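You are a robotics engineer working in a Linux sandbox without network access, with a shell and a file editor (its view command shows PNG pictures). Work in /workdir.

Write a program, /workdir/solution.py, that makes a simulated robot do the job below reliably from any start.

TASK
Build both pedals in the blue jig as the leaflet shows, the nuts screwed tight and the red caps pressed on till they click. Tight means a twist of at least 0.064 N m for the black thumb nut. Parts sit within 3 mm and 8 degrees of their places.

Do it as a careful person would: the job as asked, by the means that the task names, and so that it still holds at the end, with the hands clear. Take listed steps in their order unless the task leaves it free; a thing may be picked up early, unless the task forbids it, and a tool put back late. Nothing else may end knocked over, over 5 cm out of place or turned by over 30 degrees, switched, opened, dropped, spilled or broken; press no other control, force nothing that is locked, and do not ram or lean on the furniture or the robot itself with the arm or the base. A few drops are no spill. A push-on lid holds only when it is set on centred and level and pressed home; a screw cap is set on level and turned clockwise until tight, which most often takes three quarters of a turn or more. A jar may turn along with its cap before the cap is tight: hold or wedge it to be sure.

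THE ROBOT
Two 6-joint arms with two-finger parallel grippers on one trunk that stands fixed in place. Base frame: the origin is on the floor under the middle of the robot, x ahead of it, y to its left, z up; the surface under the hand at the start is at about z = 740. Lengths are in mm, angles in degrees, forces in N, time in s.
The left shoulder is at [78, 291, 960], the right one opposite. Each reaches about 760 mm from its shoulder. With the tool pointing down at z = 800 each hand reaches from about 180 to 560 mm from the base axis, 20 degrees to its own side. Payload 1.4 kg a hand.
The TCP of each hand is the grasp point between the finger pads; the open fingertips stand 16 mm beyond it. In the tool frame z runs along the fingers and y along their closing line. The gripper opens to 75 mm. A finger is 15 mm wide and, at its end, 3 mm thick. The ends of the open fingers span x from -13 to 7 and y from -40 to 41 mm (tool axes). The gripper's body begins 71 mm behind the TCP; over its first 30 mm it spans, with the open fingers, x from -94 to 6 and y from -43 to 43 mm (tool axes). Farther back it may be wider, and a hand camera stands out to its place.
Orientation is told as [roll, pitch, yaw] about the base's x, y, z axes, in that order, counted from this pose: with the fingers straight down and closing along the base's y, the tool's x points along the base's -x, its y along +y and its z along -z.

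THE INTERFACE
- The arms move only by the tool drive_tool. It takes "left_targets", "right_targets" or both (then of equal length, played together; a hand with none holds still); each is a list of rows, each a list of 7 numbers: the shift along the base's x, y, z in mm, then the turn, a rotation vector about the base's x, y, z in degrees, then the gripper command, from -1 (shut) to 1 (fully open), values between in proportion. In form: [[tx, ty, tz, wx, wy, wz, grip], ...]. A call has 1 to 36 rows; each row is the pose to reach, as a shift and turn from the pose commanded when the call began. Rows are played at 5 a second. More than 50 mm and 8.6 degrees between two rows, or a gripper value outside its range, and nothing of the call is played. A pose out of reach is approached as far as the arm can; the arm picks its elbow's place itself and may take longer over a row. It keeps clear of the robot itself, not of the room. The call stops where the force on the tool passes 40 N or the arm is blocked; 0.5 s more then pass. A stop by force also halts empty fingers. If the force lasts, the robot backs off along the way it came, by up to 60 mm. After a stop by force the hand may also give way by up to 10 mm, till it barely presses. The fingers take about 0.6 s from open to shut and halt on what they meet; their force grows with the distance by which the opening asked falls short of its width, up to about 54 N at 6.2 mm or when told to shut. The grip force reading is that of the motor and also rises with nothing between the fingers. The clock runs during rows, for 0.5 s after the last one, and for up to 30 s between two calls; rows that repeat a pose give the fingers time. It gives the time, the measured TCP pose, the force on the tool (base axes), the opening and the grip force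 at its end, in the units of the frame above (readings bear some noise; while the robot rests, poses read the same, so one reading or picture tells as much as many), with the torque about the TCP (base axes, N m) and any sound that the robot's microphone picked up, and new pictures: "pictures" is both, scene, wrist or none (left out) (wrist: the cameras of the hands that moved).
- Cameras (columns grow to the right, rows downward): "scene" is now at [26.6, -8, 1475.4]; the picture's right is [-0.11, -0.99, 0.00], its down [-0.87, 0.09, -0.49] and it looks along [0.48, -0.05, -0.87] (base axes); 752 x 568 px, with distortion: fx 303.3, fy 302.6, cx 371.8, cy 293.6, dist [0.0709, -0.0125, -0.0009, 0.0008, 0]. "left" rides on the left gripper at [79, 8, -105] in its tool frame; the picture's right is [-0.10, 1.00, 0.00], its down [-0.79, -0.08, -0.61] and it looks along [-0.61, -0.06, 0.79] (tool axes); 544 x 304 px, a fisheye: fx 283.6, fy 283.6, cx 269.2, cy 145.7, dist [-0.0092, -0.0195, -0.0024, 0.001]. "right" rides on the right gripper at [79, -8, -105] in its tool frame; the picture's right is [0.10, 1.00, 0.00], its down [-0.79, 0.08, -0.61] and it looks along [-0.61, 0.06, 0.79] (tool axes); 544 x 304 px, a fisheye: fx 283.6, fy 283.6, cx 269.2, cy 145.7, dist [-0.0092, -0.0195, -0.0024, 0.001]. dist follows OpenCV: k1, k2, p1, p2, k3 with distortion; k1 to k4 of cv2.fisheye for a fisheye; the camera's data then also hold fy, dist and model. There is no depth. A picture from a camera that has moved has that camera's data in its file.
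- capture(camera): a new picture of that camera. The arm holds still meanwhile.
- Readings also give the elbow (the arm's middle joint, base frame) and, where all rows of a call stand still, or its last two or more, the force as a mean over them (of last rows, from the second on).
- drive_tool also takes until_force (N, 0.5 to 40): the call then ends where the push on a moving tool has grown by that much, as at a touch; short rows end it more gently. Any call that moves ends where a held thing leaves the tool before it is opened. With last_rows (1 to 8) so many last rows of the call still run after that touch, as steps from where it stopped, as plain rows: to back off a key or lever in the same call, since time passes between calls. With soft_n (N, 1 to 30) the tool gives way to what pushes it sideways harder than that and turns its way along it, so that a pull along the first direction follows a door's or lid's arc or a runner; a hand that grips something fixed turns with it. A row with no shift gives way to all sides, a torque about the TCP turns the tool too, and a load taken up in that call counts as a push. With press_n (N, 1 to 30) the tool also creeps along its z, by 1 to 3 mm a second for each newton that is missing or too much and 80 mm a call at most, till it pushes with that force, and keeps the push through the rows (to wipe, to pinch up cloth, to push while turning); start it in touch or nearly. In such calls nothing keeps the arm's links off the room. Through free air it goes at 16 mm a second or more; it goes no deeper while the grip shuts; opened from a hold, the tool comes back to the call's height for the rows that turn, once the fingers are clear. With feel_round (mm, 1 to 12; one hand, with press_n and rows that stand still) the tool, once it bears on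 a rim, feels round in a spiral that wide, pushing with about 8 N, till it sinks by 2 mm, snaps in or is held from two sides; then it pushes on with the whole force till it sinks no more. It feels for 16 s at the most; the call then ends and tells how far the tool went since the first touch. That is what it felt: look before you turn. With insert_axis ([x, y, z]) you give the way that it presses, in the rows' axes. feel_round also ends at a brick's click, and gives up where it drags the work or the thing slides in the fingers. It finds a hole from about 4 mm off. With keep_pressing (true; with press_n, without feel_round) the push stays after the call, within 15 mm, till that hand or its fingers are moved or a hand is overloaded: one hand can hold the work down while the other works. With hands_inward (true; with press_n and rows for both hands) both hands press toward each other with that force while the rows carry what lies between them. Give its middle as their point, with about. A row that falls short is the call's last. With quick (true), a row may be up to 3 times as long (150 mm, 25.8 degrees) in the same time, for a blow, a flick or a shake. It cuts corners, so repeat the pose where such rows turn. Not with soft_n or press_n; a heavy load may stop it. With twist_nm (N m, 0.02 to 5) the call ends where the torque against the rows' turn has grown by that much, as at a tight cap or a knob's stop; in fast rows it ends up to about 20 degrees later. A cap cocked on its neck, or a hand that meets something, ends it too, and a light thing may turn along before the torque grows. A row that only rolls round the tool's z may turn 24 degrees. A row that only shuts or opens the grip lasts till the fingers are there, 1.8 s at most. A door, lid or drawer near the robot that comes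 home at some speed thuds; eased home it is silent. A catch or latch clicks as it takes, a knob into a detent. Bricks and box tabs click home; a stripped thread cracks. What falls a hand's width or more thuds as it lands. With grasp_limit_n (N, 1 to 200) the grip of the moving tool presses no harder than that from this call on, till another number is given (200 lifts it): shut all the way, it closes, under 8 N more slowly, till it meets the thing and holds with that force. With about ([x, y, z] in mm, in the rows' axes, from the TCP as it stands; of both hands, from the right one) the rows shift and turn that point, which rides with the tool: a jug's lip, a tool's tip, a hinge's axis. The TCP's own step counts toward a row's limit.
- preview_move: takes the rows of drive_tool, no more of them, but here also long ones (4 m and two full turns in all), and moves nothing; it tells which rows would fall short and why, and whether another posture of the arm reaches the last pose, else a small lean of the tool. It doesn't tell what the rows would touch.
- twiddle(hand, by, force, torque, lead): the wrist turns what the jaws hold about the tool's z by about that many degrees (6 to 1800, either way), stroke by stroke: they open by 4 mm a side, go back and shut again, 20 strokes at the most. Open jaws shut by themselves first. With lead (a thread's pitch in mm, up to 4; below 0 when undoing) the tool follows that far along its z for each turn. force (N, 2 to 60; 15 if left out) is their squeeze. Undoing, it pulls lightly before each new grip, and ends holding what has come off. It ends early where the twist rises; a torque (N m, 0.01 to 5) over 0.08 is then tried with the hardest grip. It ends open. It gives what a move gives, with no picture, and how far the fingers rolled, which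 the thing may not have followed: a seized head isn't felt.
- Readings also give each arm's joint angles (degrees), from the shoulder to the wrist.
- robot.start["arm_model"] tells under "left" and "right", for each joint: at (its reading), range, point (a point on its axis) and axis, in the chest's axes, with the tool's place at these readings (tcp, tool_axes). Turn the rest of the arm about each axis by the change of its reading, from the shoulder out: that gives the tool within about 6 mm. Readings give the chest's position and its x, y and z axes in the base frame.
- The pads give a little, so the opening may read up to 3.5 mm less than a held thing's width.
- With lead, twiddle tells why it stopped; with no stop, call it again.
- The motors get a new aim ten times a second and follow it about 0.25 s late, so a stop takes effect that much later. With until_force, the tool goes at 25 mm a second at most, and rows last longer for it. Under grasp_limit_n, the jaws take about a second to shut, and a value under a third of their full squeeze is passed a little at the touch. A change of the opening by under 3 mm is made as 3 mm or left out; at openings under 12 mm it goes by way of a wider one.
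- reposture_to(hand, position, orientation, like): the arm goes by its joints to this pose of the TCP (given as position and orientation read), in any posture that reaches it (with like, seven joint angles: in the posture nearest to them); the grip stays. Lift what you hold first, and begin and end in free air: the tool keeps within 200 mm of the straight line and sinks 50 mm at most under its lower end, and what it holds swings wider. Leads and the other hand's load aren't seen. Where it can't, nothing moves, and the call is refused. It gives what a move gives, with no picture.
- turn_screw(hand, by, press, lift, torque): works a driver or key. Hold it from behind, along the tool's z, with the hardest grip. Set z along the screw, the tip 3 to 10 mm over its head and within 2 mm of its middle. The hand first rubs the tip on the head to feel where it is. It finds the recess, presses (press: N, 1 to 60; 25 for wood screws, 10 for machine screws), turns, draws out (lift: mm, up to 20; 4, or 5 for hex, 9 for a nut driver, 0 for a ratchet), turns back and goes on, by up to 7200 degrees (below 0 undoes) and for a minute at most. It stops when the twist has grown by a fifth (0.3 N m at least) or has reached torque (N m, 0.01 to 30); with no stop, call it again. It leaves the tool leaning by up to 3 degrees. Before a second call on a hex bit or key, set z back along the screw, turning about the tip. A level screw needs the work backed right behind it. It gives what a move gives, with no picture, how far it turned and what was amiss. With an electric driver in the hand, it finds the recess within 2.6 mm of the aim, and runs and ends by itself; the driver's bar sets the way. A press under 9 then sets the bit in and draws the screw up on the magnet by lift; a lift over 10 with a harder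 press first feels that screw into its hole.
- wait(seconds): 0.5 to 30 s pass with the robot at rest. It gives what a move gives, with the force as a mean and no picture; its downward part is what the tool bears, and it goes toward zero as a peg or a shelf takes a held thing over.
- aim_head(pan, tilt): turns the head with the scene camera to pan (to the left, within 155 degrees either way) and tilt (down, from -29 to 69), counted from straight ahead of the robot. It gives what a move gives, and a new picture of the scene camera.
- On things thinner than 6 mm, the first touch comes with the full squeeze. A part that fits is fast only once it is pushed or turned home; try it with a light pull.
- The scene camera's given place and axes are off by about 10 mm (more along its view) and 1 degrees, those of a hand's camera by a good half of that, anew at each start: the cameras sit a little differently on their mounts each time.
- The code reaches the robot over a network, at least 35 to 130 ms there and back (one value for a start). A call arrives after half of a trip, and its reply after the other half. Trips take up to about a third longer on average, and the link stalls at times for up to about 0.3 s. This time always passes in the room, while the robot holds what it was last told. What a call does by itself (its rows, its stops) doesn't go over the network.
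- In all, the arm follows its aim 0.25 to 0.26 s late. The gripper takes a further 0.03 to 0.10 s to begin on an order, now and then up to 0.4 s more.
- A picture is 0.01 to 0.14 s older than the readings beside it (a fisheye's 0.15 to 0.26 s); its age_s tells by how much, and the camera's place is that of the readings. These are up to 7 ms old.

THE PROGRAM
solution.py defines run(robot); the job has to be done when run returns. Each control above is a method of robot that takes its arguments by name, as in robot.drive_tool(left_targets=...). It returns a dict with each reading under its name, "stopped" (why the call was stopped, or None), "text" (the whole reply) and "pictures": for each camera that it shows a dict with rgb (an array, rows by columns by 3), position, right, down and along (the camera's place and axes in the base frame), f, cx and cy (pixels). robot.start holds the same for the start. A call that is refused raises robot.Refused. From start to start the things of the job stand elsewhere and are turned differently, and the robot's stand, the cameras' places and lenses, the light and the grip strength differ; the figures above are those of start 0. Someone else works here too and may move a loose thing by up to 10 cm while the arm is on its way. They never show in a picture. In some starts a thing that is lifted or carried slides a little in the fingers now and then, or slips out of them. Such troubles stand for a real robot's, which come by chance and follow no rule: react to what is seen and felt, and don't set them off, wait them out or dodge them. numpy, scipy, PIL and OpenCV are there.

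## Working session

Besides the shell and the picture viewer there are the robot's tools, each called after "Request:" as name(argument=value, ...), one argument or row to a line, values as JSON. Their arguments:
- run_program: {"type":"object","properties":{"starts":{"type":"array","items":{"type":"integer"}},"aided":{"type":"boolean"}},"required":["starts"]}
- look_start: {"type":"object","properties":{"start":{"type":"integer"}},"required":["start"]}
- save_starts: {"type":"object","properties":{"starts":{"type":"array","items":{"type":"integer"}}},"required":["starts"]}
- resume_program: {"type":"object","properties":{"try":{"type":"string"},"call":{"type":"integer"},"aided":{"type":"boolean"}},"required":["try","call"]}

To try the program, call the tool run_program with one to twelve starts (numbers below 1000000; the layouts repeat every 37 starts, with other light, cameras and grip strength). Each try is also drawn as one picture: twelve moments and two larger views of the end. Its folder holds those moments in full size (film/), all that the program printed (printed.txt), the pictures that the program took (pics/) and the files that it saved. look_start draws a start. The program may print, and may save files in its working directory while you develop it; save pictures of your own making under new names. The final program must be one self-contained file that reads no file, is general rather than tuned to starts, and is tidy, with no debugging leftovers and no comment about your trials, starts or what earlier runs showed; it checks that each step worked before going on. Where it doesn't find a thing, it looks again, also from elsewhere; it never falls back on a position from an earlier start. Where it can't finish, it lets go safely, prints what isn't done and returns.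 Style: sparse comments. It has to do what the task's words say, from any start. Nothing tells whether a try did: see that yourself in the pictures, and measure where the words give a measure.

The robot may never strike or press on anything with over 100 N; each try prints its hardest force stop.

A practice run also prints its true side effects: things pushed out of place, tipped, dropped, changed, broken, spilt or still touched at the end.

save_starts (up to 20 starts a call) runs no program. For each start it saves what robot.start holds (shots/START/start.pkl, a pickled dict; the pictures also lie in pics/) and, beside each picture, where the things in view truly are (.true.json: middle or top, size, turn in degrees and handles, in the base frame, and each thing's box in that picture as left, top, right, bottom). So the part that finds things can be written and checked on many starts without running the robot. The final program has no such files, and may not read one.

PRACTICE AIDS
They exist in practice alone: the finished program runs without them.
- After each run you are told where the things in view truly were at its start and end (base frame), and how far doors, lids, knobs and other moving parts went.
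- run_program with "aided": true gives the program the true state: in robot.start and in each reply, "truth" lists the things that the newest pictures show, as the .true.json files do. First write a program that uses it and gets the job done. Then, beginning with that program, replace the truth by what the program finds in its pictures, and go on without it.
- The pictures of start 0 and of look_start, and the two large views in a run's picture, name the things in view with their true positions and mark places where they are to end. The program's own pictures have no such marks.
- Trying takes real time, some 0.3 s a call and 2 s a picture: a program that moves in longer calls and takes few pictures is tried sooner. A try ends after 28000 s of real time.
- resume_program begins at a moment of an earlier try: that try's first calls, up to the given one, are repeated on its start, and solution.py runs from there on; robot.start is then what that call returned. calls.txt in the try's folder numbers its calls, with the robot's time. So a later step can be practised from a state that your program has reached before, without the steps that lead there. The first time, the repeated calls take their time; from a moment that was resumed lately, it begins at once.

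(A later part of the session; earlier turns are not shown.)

```bash
cd /workdir; cat src/i_steps.py src/z_run.py
```

```text
STEPS = {  # the leaflet's order: height of the foot, heights to let go at, edges on the way down (height, how true the aim must be)
    'spindle': (4, [0], [(16, 0.5), (11, 0), (4.7, 0)]),
    'seal': (24, range(0, 50, 4), [(100, 0.8)]),
    'large bearing': (28, range(0, 50, 4), [(96, 0.8)]),
    'body': (28, [0], [(96, 0.8), (89, 0), (10, 0.5), (7, 0)]),
    'small bearing': (102, range(14), [(22, 0.35), (13, 0)]),
    'bush': (108, range(14), [(16, 0.35), (7, 0)]),
    'nut': (115.6, [3], [(8.4, 0.35)]),
    'cap': (104, [3], [(23, 0.8), (7, 0.5)]),
    'reflector': (42, range(0, 22, 2), [(52, 0.3)])}
TOES = {'seal': 14, 'large bearing': 14, 'small bearing': 9, 'bush': 8.5, 'cap': 9}  # the fingers' gap when their tips press
DIMMED = ('seal', 'bush', 'cap', 'reflector')  # these look much darker in the hand's shadow
TIGHT = 0.13  # N m, with a margin over what is asked


class Seat:
    """Where a part belongs. The pedal tells which of its parts are in place, by kind."""

    def __init__(self, kind, y, pedal):
        height, self.drops, self.edges = STEPS[kind]
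        self.kind, self.home, self.pedal = kind, Pose((JIG_X, y, height)), pedal

    @property
    def guides(self):
        return [self.pedal[kind] for kind in ('body', 'spindle') if kind in self.pedal][:1]

    def lean(self):
        """How the pedal stands off its ideal place."""
        return next((guide.pose @ guide.seat.home.inv() for guide in self.guides), Pose())

    def stop(self, room):
        return Stop(self.home, self.edges[0][0] + 5, self.drops, room=room, drop_cost=0.2 if self.kind == 'seal' else 0.04)

    def offset(self, part):
        return (self.lean() @ self.home).local(where(part) @ part.skin.mean(0)) - part.skin.mean(0)

    def holds(self, part):
        x, y, z = self.offset(part)
        down = part.snapped if self.kind == 'cap' else z < (7 if self.kind == 'nut' else 1.8)
        return part.trusted and part.hand is None and np.hypot(x, y) < 2 and down

    def caught(self, part):
        """Whether the part is on the pedal, but has yet to be pushed home."""
        x, y, z = self.offset(part)
        on = part.trusted and part.hand is None and np.hypot(x, y) < 2.5 and z < self.edges[-1 if self.kind == 'cap' else 0][0] - 1.5
        return on and self.kind in TOES and not self.holds(part)

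    def find(self, cell, part, view):
        """Looks for the part in this seat, or caught above it."""
        best, pose, last, top = 0.35 + 0.03 * min(len(part.tried), 4), None, part.pose, self.edges[0][0]
        heights = np.arange(5.5 if self.kind == 'nut' else 0, top + 3, 2.5)
        part.trusted = True
        for height, part.shade in itertools.product(heights, (0.45, 1) if self.kind in DIMMED else (1,)):
            part.put((self.lean() @ self.home).shifted(Z * height), spread((0.4, 0.4, 1.5), 2))
            fit([view], cell.scene(), [part], only=[part], reaches=(4, 2, 2))
            score = part.found * min(1, part.shown / 8)
            if score > best and self.offset(part)[2] > -1.8:
                best, pose = score, part.pose
                if score > 0.45 and self.holds(part):
                    break
        part.put(pose or last, spread(0.5, 1.5))
        part.trusted, part.shade, part.misses, part.rise = pose is not None, 1.0, 0, top + 8 - self.offset(part)[2]
        say('  in seat', part.kind, f1(self.offset(part)), '%.2f' % best, part.shown, part.trusted) #DEV
        return part.trusted

    def take(self, part):
        part.put(self.home, hinged(Z * (10 - self.home.p[2]), (0.25, 0.25, 0.1), (0.35, 0.35, 1)))
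        part.done, self.pedal[self.kind] = True, part


def held_at(part, leg, height, hop=(0, 0, 0)):
    """The tool's pose that holds the part so high above its seat."""
    target = (part.seat.lean() @ leg.target).shifted(Z * height + np.array(hop[:2]) @ ground_axes(leg.hand))
    return tool_for(part, Pose(target.p, turn(Z, hop[2]) @ target.R), leg.target @ leg.grip.pose)


def work_in(hand, part, level):
    """By turns taps and rocks the held part on the edge that it stands on, till it has sunk to this level."""
    start, foot = hand.pose, where(part).p
    for k in range(6):
        if part.seat.offset(part)[2] < level:
            break
        if k % 2:
            poses = [start.turned(turn(turn(Z, 45 * i) @ X, 1.8 + k / 4), foot).shifted(-Z * 5) for i in range(12)]
        else:
            poses = [start.shifted(turn(Z, 55 * i) @ X * (0.8 + i / 8) - Z * depth) for i in range(3 * k, 3 * k + 6) for depth in (-1, 5.5)]
        hand.drive(poses + [start.shifted(-Z * 4.5)], dwell=0, loose=True)
        say('  work in', k, '%.1f' % part.seat.offset(part)[2], st(hand)) #DEV


def lower(cell, part, leg, end):
    """Lowers the held part toward its seat; where it lands on an edge it is lifted and aimed anew."""
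    hand, seat, hops = leg.hand, part.seat, iter(HOPS)
    cell.travel(hand, held_at(part, leg, seat.edges[0][0] + 16))
    for edge, tolerance in [(edge, tolerance) for edge, tolerance in seat.edges if edge > end]:
        hop, inner = (0, 0, 0), not tolerance
        while True:
            if tolerance:
                if seat.offset(part)[2] > edge + 25:
                    hand.drive([held_at(part, leg, edge + 12)], pace=8, dwell=0, loose=True)
                hand.drive([held_at(part, leg, edge + 5.5, hop)], pace=3)
                line_up(cell, hand, lambda: held_at(part, leg, edge + 5.5, hop), [part, *seat.guides], tolerance)
            hand.drive([held_at(part, leg, max(edge - 6, end - 1.5), hop)], pace=2, dwell=2, loose=True)
            if inner:
                work_in(hand, part, max(edge - 3.2, end - 0.2))
            height = seat.offset(part)[2]
            if edge < end + 2:
                break
            if height > edge - 3.2:
                view = watch(cell, hand, part, learn=False)
                height = seat.offset(part)[2] + view.pose.p[2] - hand.pose.p[2]
            say('  edge %.0f at %.1f' % (edge, height), f1(ground_axes(hand) @ seat.offset(part)), st(hand)) #DEV
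            if height < edge - 1.2:
                break
            hop, tolerance = next(hops, None), 0.35
            hand.drive([hand.pose.shifted(Z * (9 if hop else seat.edges[0][0] + 12 - height))], pace=5, dwell=0, loose=True)
            if hop is None:
                raise Trouble('the %s does not go on' % part.kind)
    if seat.offset(part)[2] > end:
        room, bulk = Room(cell.obstacles()), hand.shape(leg.grip.opening)
        end = next((drop for drop in seat.drops if drop >= end and room.clearance(held_at(part, leg, drop), bulk) > 0.5), end)
        hand.drive([held_at(part, leg, end - 1.5)], pace=8 if edge - end > 20 else 2, dwell=2, loose=True)
    say('  lowered', f1(seat.offset(part)), st(hand)) #DEV


def pusher(cell, part, rise):
    """A hand, and its pose in the pedal's frame when the fingertips have pushed the part home."""
    top, room, options = part.seat.home @ (Z * part.skin[:, 2].max()), Room(cell.obstacles(part)), []
    for hand, heading, tilt in itertools.product(cell.hands, range(-135, 136, 15), range(-15, 46, 5)):
        R = attitude(heading, tilt)
        pose = Pose(top - R @ (0.3 + np.clip(tilt, -6, 6), 0, 14), R)
        cost = hand.reach(pose.p + np.outer((-10, rise), Z), np.array([R, R]))[1].mean() + ((tilt - 5) / 25) ** 2
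        options.append((cost + hand.parked + np.linalg.norm(pose.minus(hand.pose)[3:]) / 2, hand, pose))
    for cost, hand, pose in sorted(options, key=lambda option: option[0]):
        bulk = hand.shape(TOES[part.kind] + 8)
        if np.isfinite(cost) and all(room.clearance(pose.shifted(Z * z), bulk) > 2 for z in np.arange(3, rise, 10)):
            return hand, pose
    raise Trouble('no hand can push the %s home' % part.kind)


def push_home(cell, part):
    """Bears on the part with the fingertips, harder and harder: on a ring till it is down, on a cap till it snaps."""
    seat, gap, cap = part.seat, TOES[part.kind], part.kind == 'cap'
    height, rise = seat.offset(part)[2], max(18, 136 - seat.home.p[2] - part.skin[:, 2].max())
    hand, pose = pusher(cell, part, rise)
    say('push', part.kind, hand.side, hd(pose.R), 'h %.1f' % height, stamp(cell)) #DEV

    def above(height):
        return (seat.lean() @ pose).shifted(Z * height)

    cell.travel(hand, above(rise), gap + 8)
    hand.drive([above(height + 6)], pace=8)
    line_up(cell, hand, lambda: above(height + 6), seat.guides, 0.8, 2)
    hand.drive([above(height + 3)] * 5 + [above(height)], gap, pace=1.5, loose=True)
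    rest, drift, hand.sounds = above(0), np.zeros(6), ''
    for force in range(6, 36, 4) if cap else (6, 10, 14, 18):
        aim = hand.pressing(above(np.clip(hand.pose.p[2] - rest.p[2], 0, height)), force).moved(-drift)
        around = [aim.shifted(turn(Z, a) @ X * force / 4) for a in range(0, 360, 45) if force > 6 and not cap]
        hand.drive([aim, *around, aim], pace=3, loose=True)
        drift += 0.7 * hand.pose.minus(rest) * (1, 1, 0, 1, 1, 0)
        say('  press', force, f6(hand.pose.minus(rest)), st(hand), hand.sounds) #DEV
        part.snapped = cap and ('snap' in hand.sounds or 'click' in hand.sounds)
        if part.snapped or hand.pose.p[2] < rest.p[2] + (-7 if cap else 0.5):
            break
    hand.drive([hand.pose, above(height + 4)], pace=5, dwell=0, loose=True)
    hand.drive([], 2 * part.skin[:, 0].max() + 2 * SPARE, dwell=1)
    seat.find(cell, part, cell.look(hand))
    hand.drive([above(rise)], pace=10, loose=True)


def widest_sweep(cell, nut, options):
    """Of these hands and grips, the one that turns the nut farthest in a stroke, and its headings, clockwise."""
    room, sweeps = Room(cell.obstacles(nut)), []
    headings = np.arange(176, -180, -4)
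    for hand, grip in options:
        poses = [Pose(nut.seat.home.p, turn(Z, heading)) @ grip.pose for heading in headings]
        cost = hand.reach(np.array([pose.p for pose in poses]), np.array([pose.R for pose in poses]))[1]
        clear = [c < 1.4 and hand.reaches(pose.shifted(Z * 26)) and room.clearance(pose, hand.shape(grip.opening)) > 2
                 for pose, c in zip(poses, cost)]
        for free, run in itertools.groupby(range(len(poses)), clear.__getitem__):
            run = headings[list(run)][:56]
            if free and len(run) > 4:
                sweeps.append((len(run) - 3 * awkwardness(poses[0].R[None])[0] - 2 * hand.parked, hand, grip, run[::2]))
    return max(sweeps, key=lambda sweep: sweep[0], default=(0, None, None, []))[1:]


def start_thread(cell, nut, leg):
    """Sets the held nut on the spindle and gives it its first turn."""
    headings = widest_sweep(cell, nut, [(leg.hand, leg.grip)])[2][1:]
    say('  first stroke', headings[:1], headings[-1:]) #DEV
    if len(headings):
        leg.target = Pose(leg.target.p, turn(Z, headings[0]))
    lower(cell, nut, leg, leg.drop)
    if len(headings):
        first, centre = held_at(nut, leg, 4), nut.seat.lean() @ nut.seat.home.p
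        leg.hand.drive([first.turned(turn(Z, heading - headings[0]), centre) for heading in headings], twist_nm=0.1)


def tighten(cell, nut):
    """Turns the nut in strokes, the hand circling it, till the twist has twice stopped the hand with the nut down."""
    seat, grips = nut.seat, [grip for grip in grips_of('nut') if not grip.cost]
    hand, grip, headings = widest_sweep(cell, nut, itertools.product(cell.hands, grips))
    if hand is None:
        raise Trouble('no hand can turn the nut')
    say('tighten', hand.side, hd(grip.pose.R), headings[0], headings[-1], stamp(cell)) #DEV
    height, firm = seat.offset(nut)[2], 0

    def circle(headings, sink=0.0):
        centre = seat.lean() @ seat.home.p + Z * (height - sink)
        return [Pose(centre, turn(Z, heading)) @ grip.pose for heading in headings]

    cell.travel(hand, circle(headings[:1], -24)[0], grip.opening)
    cell.look(hand, *seat.guides)
    hand.drive(circle(headings[:1]), pace=7)
    for _ in range(3200 // (headings[0] - headings[-1]) + 4):
        nut.put((seat.lean() @ seat.home).shifted(Z * height), spread((0.3, 0.3, 0.6), 1))
        cell.look(hand, nut, *seat.guides)
        height = max(seat.offset(nut)[2], -0.5)
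        hand.drive(circle(headings[:1]), 0, dwell=4, grasp_limit_n=45 if firm else GRIP_FORCE)
        gripped = abs(hand.gap - grip.width) < 2.5
        reply = hand.drive(circle(headings[1:], 1.2 if height > 5 else 0.5), twist_nm=TIGHT if firm else 0.09) if gripped else {}
        stopped = 'torque' in (reply.get('stopped') or '')
        passed = headings[headings > (hand.pose @ grip.pose.inv()).yaw - 4]
        say('  stroke h %.1f firm %d stopped %d after %d' % (height, firm, stopped, 8 * len(passed)), st(hand), f1(100 * np.array(reply.get(hand.side + '_moment', 0)))) #DEV
        hand.drive([], grip.opening, dwell=1)
        tight = gripped and height < 2 and (firm and stopped and len(passed) < 7 or firm > 3)
        if tight or not gripped:
            break
        firm = firm + 1 if stopped or height < 0.2 else 0
        height -= 8 * len(passed) / 360 * (not stopped)
        hand.drive(circle(passed[::-1]))
    hand.drive([hand.pose.shifted(Z * 24)], pace=8)
    if not tight:
        nut.trusted = False
        raise Trouble('the nut does not get tight')


def fit_in(cell, part, leg):
    hand, seat = leg.hand, part.seat
    if part.kind == 'nut':
        start_thread(cell, part, leg)
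    else:
        lower(cell, part, leg, leg.drop)
    hand.release()
    part.put(seat.lean() @ seat.home, spread(0.5, 1.5))
    if part.kind == 'reflector':
        body = seat.pedal['body']
        side = body.pose.local(seat.home.p)[1]
        body.solids = [solid for solid in body.solids if solid.seen or solid.centre[1] * side < 0]
    seat.find(cell, part, cell.look(hand))
    clear = max(leg.retreat[2], seat.edges[0][0] + 14 - leg.drop if part.kind in RINGS else 0)
    hand.drive([hand.pose.shifted(np.r_[leg.retreat[:2], clear])], pace=10, loose=True)


def relocate(cell, part, view=None):
    """Finds a part again; if it was last at its seat, there first."""
    seat, views = part.seat, []
    if seat and np.hypot(*seat.offset(part)[:2]) < 30:
        part.trusted = False
        for height in (5, seat.edges[0][0], 5):
            views.append(glance(cell, seat.home.p + Z * height, views))
            if seat.find(cell, part, views[-1]):
                return
    hunt(cell, part, view)


def recover(cell):
    """Frees the hands, and finds again whatever is not where it was thought to be."""
    view = survey(cell) if cell.adrift else None
    for hand in cell.hands:
        if hand.load is not None:
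            put_away(cell, hand)
    for part in cell.parts:
        if not part.trusted or part.misses > 1:
            relocate(cell, part, view)


def survey(cell):
    """Finds the board, shows it to both hands, and gives the head's view of it."""
    base, view = overview(cell)
    cell.settle(base)
    cell.adrift = False
    say('base', f1(base.p), '%.1f' % base.yaw) #DEV
    for hand, side in zip(cell.hands, (1, -1)):
        hand.P[19:25, 19:25] += np.diag(hand.SPREADS[19:25] ** 2) * (np.trace(hand.P[19:22, 19:22]) < 200)
        glance(cell, np.array([75, 60 * side, 0.0]), hands=[hand])
    return view


def allot(cell):
    """Gives each part a seat, the leftmost part of a kind the leftmost seat."""
    if cell.parts[0].seat: return #DEV
    pedals = {y: {} for y in (-SOCKET_Y, SOCKET_Y)}
    for kind in STEPS:
        offsets = (-CHANNEL_Y, CHANNEL_Y) if kind == 'reflector' else (0,)
        parts = sorted((part for part in cell.parts if part.kind == kind), key=lambda part: (part.pose @ part.skin.mean(0))[1])
        for part, (y, offset) in zip(parts, itertools.product(pedals, offsets)):
            part.seat = Seat(kind, y + offset, pedals[y])


def fetch_early(cell, part):
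    """Moves a part to where it can wait, if the growing pedals would make it hard to get at."""
    later = outlook(cell, part)
    cost = cost_of(route(cell, part, later))
    say('later', part.kind, f1(part.pose.p), '%.1f' % cost, stamp(cell)) #DEV
    if cost > 9 and (np.isinf(cost) or cost_of(route(cell, part, cell.obstacles(part), later=Room(later))) < cost - 2):
        bring(cell, part, later=Room(later))


def install(cell, part):
    if not part.seat.holds(part) and (part.pushes > 1 or not part.seat.caught(part)):
        part.pushes = 0
        leg = bring(cell, part)
        with noted(part, leg):
            pick(cell, part, leg)
            fit_in(cell, part, leg)
    if not part.trusted:
        relocate(cell, part)
    if part.seat.caught(part):
        part.pushes += 1
        push_home(cell, part)
    if not part.trusted:
        relocate(cell, part)
    if not part.seat.holds(part):
        raise Trouble('the %s did not reach its seat' % part.kind)
    if part.kind == 'nut':
        tighten(cell, part)
    part.seat.take(part)


def persist(cell, step, *arguments, tries=6):
    for k in range(tries):
        try:
            recover(cell)
            return step(cell, *arguments)
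        except cell.mishaps as trouble:
            if not isinstance(trouble, Trouble): import traceback; say(traceback.format_exc()) #DEV
            print('Trying again:' if k < tries - 1 else 'Giving up:', trouble)
            say('TROUBLE', trouble, stamp(cell)) #DEV
    raise Trouble('a step failed %d times' % tries)


def build(cell):
    persist(cell, allot)
    checkpoint(cell) #DEV
    for part in cell.parts:
        if part.kind in STRAYS:
            if any(other.done for other in cell.parts): break #DEV
            with contextlib.suppress(Trouble):
                persist(cell, fetch_early, part, tries=3)
    for k, kind in enumerate(STEPS):
        parts = [part for part in cell.parts if part.kind == kind]
        for part in sorted(parts, key=lambda part: part.seat.home.p[1], reverse=k % 2 == 1):
            if part.done: continue #DEV
            persist(cell, install, part)
            checkpoint(cell) #DEV


def withdraw(cell):
    """Sets down whatever is still held, and takes the hands out of the way."""
    for hand in cell.hands:
        with contextlib.suppress(*cell.mishaps):
            if hand.load is not None:
                put_away(cell, hand)
        with contextlib.suppress(*cell.mishaps):
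            if hand.load is not None:
                hand.drive([hand.pose.shifted(-Z * (hand.pose.p[2] + THICKNESS))], pace=5, until_force=6)
                hand.release()
                hand.drive([hand.pose.shifted(Z * 60)], pace=8)
    for hand in cell.hands:
        with contextlib.suppress(*cell.mishaps):
            cell.park(hand)


def run(robot):
    robot = Counted(robot) #DEV
    cell = Cell(robot)
    if STATE: cell = resume(robot._r) #DEV
    try:
        build(cell)
    except Trouble as trouble:
        print('Stopped:', trouble)
    finally:
        withdraw(cell)
    missing = [part.kind for part in cell.parts if not part.done]
    print('Not fitted: ' + ', '.join(missing) if missing else 'Both pedals are built.')
    say('END', missing, stamp(cell)) #DEV
```

```bash
cd /workdir; cat src/c_vision.py
```

```text
class Thing:
    """A rigid set of solids. With a hand, its pose is told in that hand's tool frame, else in the board's."""

    def __init__(self, kind, solids, pose=None, cov=None):
        self.kind, self.solids = kind, solids
        self.pose = pose or Pose()
        self.rest, self.cov = self.pose, cov
        self.hand = None
        self.trusted, self.shade = True, 1.0
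        self.found, self.shown = 0.0, 0
        self.skin = np.vstack([solid.skin(3 if solid.radius < 100 else 12) for solid in solids])

    def put(self, pose, cov, hand=None):
        """Pictures may then move the thing from this pose as far as `cov` allows."""
        self.pose = self.rest = pose
        self.cov, self.hand = cov, hand


class Part(Thing):
    """A part of a pedal. While it is not trusted, its pose only tells where it was last."""

    def __init__(self, kind, place=None):
        super().__init__(kind, SHAPES[kind], None if place is None else Pose(place), spread((0.3, 0.3, 0.2), 0.6))
        self.trusted = self.traced = place is not None
        self.rise = 16 if kind in RINGS else 24  # lifted by this much, it is free
        self.seat, self.misses, self.pushes, self.tried, self.shunned = None, 0, 0, [], []
        self.waiting = self.snapped = self.done = False


class View:
    """A picture with its lens. The camera sits at `mount` on a carrier (tool or head) that stands at `pose`."""

    def __init__(self, picture, pose, mount=None, cov=None, hand=None):
        self.rgb = picture['rgb']
        self.f = np.array([picture['f'], picture.get('fy', picture['f'])])
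        self.c = np.array([picture['cx'], picture['cy']])
        self.dist = np.array(picture.get('dist', np.zeros(5)), float)
        self.fisheye = picture.get('model') == 'fisheye'
        self.pose, self.mount, self.cov, self.hand = pose, mount or Pose(), cov, hand
        self.image = self.rgb.astype(np.float32)
        self.light = (self.image / 255) ** GAMMA
        self.size = np.array(self.rgb.shape[1::-1])
        self.cast = np.zeros(3)
        self.riders = []
        self.slopes = {}

    @property
    def camera(self):
        return self.pose @ self.mount

    def pixels(self, q):
        d = self.dist
        if self.fisheye:
            r = np.hypot(q[..., 0], q[..., 1]) + 1e-9
            t = np.arctan2(r, q[..., 2])
            s = np.minimum(t * t, 2.0)
            t = t * (1 + s * (d[0] + s * (d[1] + s * (d[2] + s * d[3]))))
            return q[..., :2] * (t / r)[..., None] * self.f + self.c
        m = q[..., :2] / np.maximum(q[..., 2:], 1e-3)
        return self.bend(m) * self.f + self.c

    def bend(self, m):
        k1, k2, p1, p2, k3 = self.dist
        x, y = m[..., 0], m[..., 1]
        s = np.minimum(x * x + y * y, 3.0)
        k = 1 + s * (k1 + s * (k2 + s * k3))
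        return np.stack([x * k + 2 * p1 * x * y + p2 * (s + 2 * x * x),
                         y * k + 2 * p2 * x * y + p1 * (s + 2 * y * y)], -1)

    def project(self, points):
        return self.pixels(self.camera.local(np.asarray(points, float)))

    def rays(self, uv):
        m, d = (np.asarray(uv, float) - self.c) / self.f, self.dist
        if self.fisheye:
            t = seen = np.hypot(m[..., 0], m[..., 1]) + 1e-12
            for _ in range(8):
                s = np.minimum(t * t, 2.0)
                t = seen / (1 + s * (d[0] + s * (d[1] + s * (d[2] + s * d[3]))))
            q = np.concatenate([m * (np.sin(t) / seen)[..., None], np.cos(t)[..., None]], -1)
        else:
            flat = m
            for _ in range(8):
                flat = flat + m - self.bend(flat)
            q = unit(np.concatenate([flat, np.ones_like(flat[..., :1])], -1))
        return q @ self.camera.R.T

    def at_height(self, uv, z):
        eye, rays = self.camera.p, self.rays(uv)
        return eye + rays * ((z - eye[2]) / np.minimum(rays[..., 2], -1e-3))[..., None]

    def inside(self, uv, margin=3):
        ok = ((uv > margin) & (uv < self.size - 1 - margin)).all(-1)
        return ok & (np.linalg.norm((uv - self.c) / self.f, axis=-1) < (0.97 if self.fisheye else 1.6))

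    def place(self, thing):
        return self.pose @ thing.pose if thing.hand is not None and thing.hand is self.hand else where(thing)

    def gradients(self, blur):
        if blur not in self.slopes:
            soft = cv2.GaussianBlur(tint(self.image).astype(np.float32), (0, 0), blur)
            self.slopes[blur] = np.concatenate(np.gradient(soft, axis=(1, 0)), -1) * 2.5 * np.hypot(blur, 1)
        return self.slopes[blur]


def where(thing):
    return thing.pose if thing.hand is None else thing.hand.pose @ thing.pose


GAMMA = 2.2
OPPONENT = np.array([[0.3, 0.45, 0.25], [1.3, -1.3, 0], [0.65, 0.65, -1.3]])


def tint(rgb):
    """Brightness and two hues, on a log scale."""
    return np.log(rgb + 12.0) @ OPPONENT.T


def sample(image, uv):
    uv = np.asarray(uv, np.float32)
    flat = uv.reshape(-1, 2)
    x, y = np.clip(flat, 0, np.array(image.shape[1::-1]) - 1.001).T
    i, j = y.astype(int), x.astype(int)
    a, b = (x - j)[:, None], (y - i)[:, None]
    image = image.reshape(image.shape[0], image.shape[1], -1)
    out = (image[i, j] * (1 - a) + image[i, j + 1] * a) * (1 - b) + (image[i + 1, j] * (1 - a) + image[i + 1, j + 1] * a) * b
    return out.reshape(uv.shape[:-1] + image.shape[2:])


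def trace(view, things, rays):
    """Depth, expected colour, stuff and owner of what each ray meets first."""
    eye = view.camera.p
    depth, up = np.full(len(rays), np.inf), np.zeros(len(rays))
    stuff, owner = np.zeros(len(rays), int), np.full(len(rays), -1)
    for n, thing in enumerate(things):
        pose = view.place(thing)
        e = pose.local(eye)
        for solid in thing.solids:
            to = pose.R @ (solid.centre - e)
            far = to @ to - solid.radius ** 2
            i = np.flatnonzero(rays @ to > np.sqrt(far)) if far > 0 else np.arange(len(rays))
            if len(i):
                t, normal, s = solid.cast(e, rays[i] @ pose.R)
                hit = t < depth[i]
                i = i[hit]
                depth[i], up[i], stuff[i], owner[i] = t[hit], normal[hit] @ pose.R[2], s[hit], n
    light, shade = np.clip(up, 0, 1)[:, None], np.array([thing.shade for thing in things] + [1.0])[owner, None]
    return depth, (COLOURS[stuff, 0] * light + COLOURS[stuff, 1] * (1 - light)) * shade, stuff, owner


class Edges:
    """The edges that a view should show: where, which way, and the colours expected on their two sides."""

    FIELDS = 'owner solid index step local points uv normal first second sure'.split()

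    def __init__(self, view, things, only=None, spacing=4.0, faint=0.2):
        camera, parts = view.camera, []
        for n, thing in enumerate(things):
            if not thing.trusted if only is None else thing not in only:
                continue
            pose = view.place(thing)
            eye = pose.local(camera.p)
            ahead = camera.axis @ pose.R
            for k, solid in enumerate(thing.solids):
                to = solid.centre - eye
                if solid.seen and to @ ahead > 0.35 * np.linalg.norm(to) - 1.4 * solid.radius:
                    reach = max(np.linalg.norm(to), 0.9 * solid.radius)
                    step = 1.5 ** np.round(np.log(spacing * reach / view.f[0]) / np.log(1.5))
                    step *= 2 if solid.radius > 100 else 1
                    local, tangents, ok = solid.outline(eye, step)
                    i = np.flatnonzero(ok)
                    parts.append((0 * i + n, 0 * i + k, i, 0 * i + step, local[i], pose @ local[i], tangents[i] @ pose.R.T))
        parts = parts or [(np.zeros(0, int),) * 4 + (np.zeros((0, 3)),) * 3]
        self.owner, self.solid, self.index, self.step, self.local, self.points, tangents = map(np.concatenate, zip(*parts))
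        self.uv = view.project(self.points)
        along = view.project(self.points + 0.1 * tangents) - self.uv
        self.normal = unit(along)[:, ::-1] * (1, -1)
        reach = np.linalg.norm(self.points - camera.p, axis=1)
        self.keep(view.inside(self.uv) & (np.linalg.norm(along, axis=1) * reach > 0.015 * view.f[0]))
        reach = np.linalg.norm(self.points - camera.p, axis=1)
        offsets = np.array([-1.6, -0.25, 0.25, 1.6])[:, None, None]
        rays = view.rays(self.uv + offsets * self.normal).reshape(-1, 3)
        depth, colour, stuff, owner = (a.reshape((4, -1) + a.shape[1:]) for a in trace(view, things, rays))
        colour = tint(colour)
        self.first, self.second = colour[0], colour[3]
        self.sure = ~np.isin(stuff[[0, 3]].T, (OTHER, MIRROR))
        slack = 1.0 + reach / view.f[0]
        visible = (depth[1:3].max(0) > reach - slack) & (depth[1:3].min(0) > reach - 4 * slack)
        visible &= (owner[1] == self.owner) | (owner[2] == self.owner)
        contrast = np.linalg.norm(colour[2] - colour[1], axis=1)
        clean = np.linalg.norm(colour[0] - colour[1], axis=1) + np.linalg.norm(colour[3] - colour[2], axis=1) < 0.6 * contrast
        self.keep(visible & clean & ((contrast > faint) | ~self.sure.all(1)) & self.sure.any(1))

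    def keep(self, mask):
        for name in self.FIELDS:
            if hasattr(self, name):
                setattr(self, name, getattr(self, name)[mask])

    def find(self, view, reach):
        """Looks across each edge; gives how far off it shows (px) and how well it matches (0 to 1)."""
        s = np.arange(-reach - 2.5, reach + 2.6, 0.5)
        line = self.uv[:, None] + s[:, None] * self.normal[:, None]
        aside = self.normal[:, None, ::-1] * (0.9, -0.9)
        rgb = (sample(view.image, line) + sample(view.image, line + aside) + sample(view.image, line - aside)) / 3
        colour = tint(rgb) - view.cast
        before, after = colour[:, :-8], colour[:, 8:]
        light = sum(sample(view.light, line + k * aside) for k in (-1, 0, 1)) / 3
        jump = after - before
        size = np.linalg.norm(jump, axis=2)
        expected = np.where(self.sure[:, 1:, None], self.second[:, None], after) - np.where(self.sure[:, :1, None], self.first[:, None], before)
        score = np.maximum(0, (unit(jump) * unit(expected)).sum(2)) ** 2 * size / (size + 0.3 * np.linalg.norm(expected, axis=2) + 0.06)
        for seen, wanted, sure in ((before, self.first, self.sure[:, :1]), (after, self.second, self.sure[:, 1:])):
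            miss = (((seen - wanted[:, None]) / (0.9, 0.4, 0.4)) ** 2).sum(2) / (1 + 0.25 * (expected ** 2).sum(2))
            score = score * np.where(sure, 1 / (1 + 0.5 * miss), 0.8)
        way = (light[:, 8:] - light[:, :-8]) / (light[:, 8:] + light[:, :-8] + 0.004)
        whole = ((light[:, 8:] - light[:, :-8]) * way).sum(2)
        rise = light[:, 3:] - light[:, :-3]
        rise = (rise[:, 1:] + rise[:, :-1]) / 2
        left, middle, right = ((rise[:, k:k + size.shape[1]] * way).sum(2) for k in (1, 2, 3))
        peak = (middle >= left) & (middle > right) & (middle > 0.25 * whole)
        s = s[4:-4]
        best = (score * peak * np.exp(-0.5 * (s / (0.9 * reach)) ** 2)).argmax(1)
        i = np.arange(len(best)), best
        fine = 0.25 * (left[i] - right[i]) / np.minimum(left[i] - 2 * middle[i] + right[i], -1e-6)
        return s[best] + np.clip(fine, -0.25, 0.25), (score * peak)[i]


def image_motion(view, edges, things, free):
    """How each edge point moves in the picture (2 x n) for small motions of the free views and things."""
    camera = view.camera
    q = camera.local(edges.points)
    slope = np.stack([view.pixels(q + 0.01 * d) - edges.uv for d in np.eye(3)], -1) * 100 @ camera.R.T
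    J = np.zeros((len(q), 2, 6 * len(free)))
    riding = np.array([t.hand is not None and t.hand is view.hand for t in things])[edges.owner]
    for k, item in enumerate(free):
        if item is view:
            i, sign, origin, axes = ~riding, -1, view.pose.p, np.eye(3)
        elif item in things:
            i, sign, origin = edges.owner == things.index(item), 1, view.place(item).p
            axes = view.place(item).R @ item.pose.R.T
        else:
            continue
        arm = (edges.points[i] - origin)[:, None]
        J[i, :, 6 * k:6 * k + 6] = sign * np.concatenate([slope[i] @ axes, np.cross(arm, slope[i]) @ axes], -1)
    return J


def search(view, things, item, only=None, bright=False, count=700):
    """Coarse placing of a view or a thing within its uncertainty, by trying many poses on a blurred picture."""
    edges = Edges(view, things, only, spacing=6, faint=0.35)
    if len(edges.uv) < 12:
        return
    rng = np.random.default_rng(1)
    edges.keep(rng.permutation(len(edges.uv))[:350])
    J = image_motion(view, edges, things, [item])
    known = edges.sure.all(1) | bright
    jump = edges.second - edges.first
    wanted = (edges.normal[:, :, None] * (unit(jump) / np.clip(0.6 * np.linalg.norm(jump, axis=1), 0.3, 0.8)[:, None])[:, None])
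    wanted = (wanted.reshape(-1, 6) * known[:, None]).astype(np.float32)
    information = np.linalg.inv(item.cov)
    mean, cov = np.zeros(6), item.cov
    size = np.sqrt(np.einsum('nia,ab,nib->n', J, cov, J).mean())
    for blur in [b for b in (8, 8, 5, 5, 3, 3, 2, 1.5) if b < max(size, 2.1)]:
        tries = mean + rng.standard_normal((count, 6)) @ np.linalg.cholesky(cov).T
        uv = np.clip(edges.uv + (tries @ J.reshape(-1, 6).T).reshape(count, -1, 2) + 0.5, 0, view.size - 1).astype(int)
        match = np.einsum('tnc,nc->tn', view.gradients(blur)[uv[..., 1], uv[..., 0]], wanted)
        score = np.clip(match, -0.3, 1).sum(1) / max(known.sum(), 20) - 0.002 * np.einsum('ta,ab,tb->t', tries, information, tries)
        elite = tries[np.argsort(-score)[:count // 20]]
        mean, cov = elite.mean(0), 1.3 * np.cov(elite.T) + 0.03 * cov
    item.pose = item.pose.moved(mean)


def fit(views, things, free, only=None, reaches=(6, 3, 2), start=None, noise=0.55):
    """Moves the free views and things till their edges lie on the pictures'. Gives each thing's share of edges found."""
    start = start or [item.pose for item in free]
    prior = np.zeros((6 * len(free),) * 2)
    for k, item in enumerate(free):
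        prior[6 * k:6 * k + 6, 6 * k:6 * k + 6] = np.linalg.inv(item.cov)
    for reach in reaches:
        rows, misses, weights, owners = [], [], [], []
        for view in views:
            scene = things + view.riders
            edges = Edges(view, scene, only)
            miss, weight = edges.find(view, reach)
            rows.append(np.einsum('ni,nia->na', edges.normal, image_motion(view, edges, scene, free)))
            misses.append(miss)
            weights.append(np.clip((weight - 0.08) / 0.35, 0, 1))
            owners += [scene[n] for n in edges.owner]
            view.edges, view.miss, view.weight = edges, miss, weights[-1]
        J, miss, weight = np.vstack(rows), np.concatenate(misses), np.concatenate(weights)
        offset = np.concatenate([item.pose.minus(first) for item, first in zip(free, start)] + [np.zeros(0)])
        x = np.zeros(len(offset))
        for scale in np.geomspace(reach, max(0.6, reach / 4), 6):
            w = weight / (1 + ((miss - J @ x) / scale) ** 2) ** 2 / noise ** 2
            information = prior + (J.T * w) @ J
            x = np.linalg.solve(information, J.T @ (w * miss) - prior @ offset)
        for k, item in enumerate(free):
            item.pose = item.pose.moved(x[6 * k:6 * k + 6])
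    cov = np.linalg.inv(information)
    for k, item in enumerate(free):
        item.fitted = cov[6 * k:6 * k + 6, 6 * k:6 * k + 6]
    found = np.minimum(1, 2 * weight) * (np.abs(miss - J @ x) < 1.0)
    tally = {}
    for thing, f in zip(owners, found):
        tally.setdefault(thing, []).append(f)
    for thing in things + [r for view in views for r in view.riders]:
        thing.shown = len(tally.get(thing, ()))
        thing.found = float(np.mean(tally.get(thing, 0.0)))
    return float(found.mean()) if len(found) else 0.0


def balance(view, things):
    """Finds the picture's colour cast from the wood of the board."""
    uv = np.stack(np.meshgrid(*(np.arange(8, n, 14.0) for n in view.size)), -1).reshape(-1, 2)
    _, colour, stuff, _ = trace(view, things + view.riders, view.rays(uv))
    wood = (stuff == WOOD) & view.inside(uv)
    if wood.sum() > 25:
        view.cast = np.median(tint(sample(view.image, uv[wood])) - tint(colour[wood]), 0)
    return wood.sum() > 25
```

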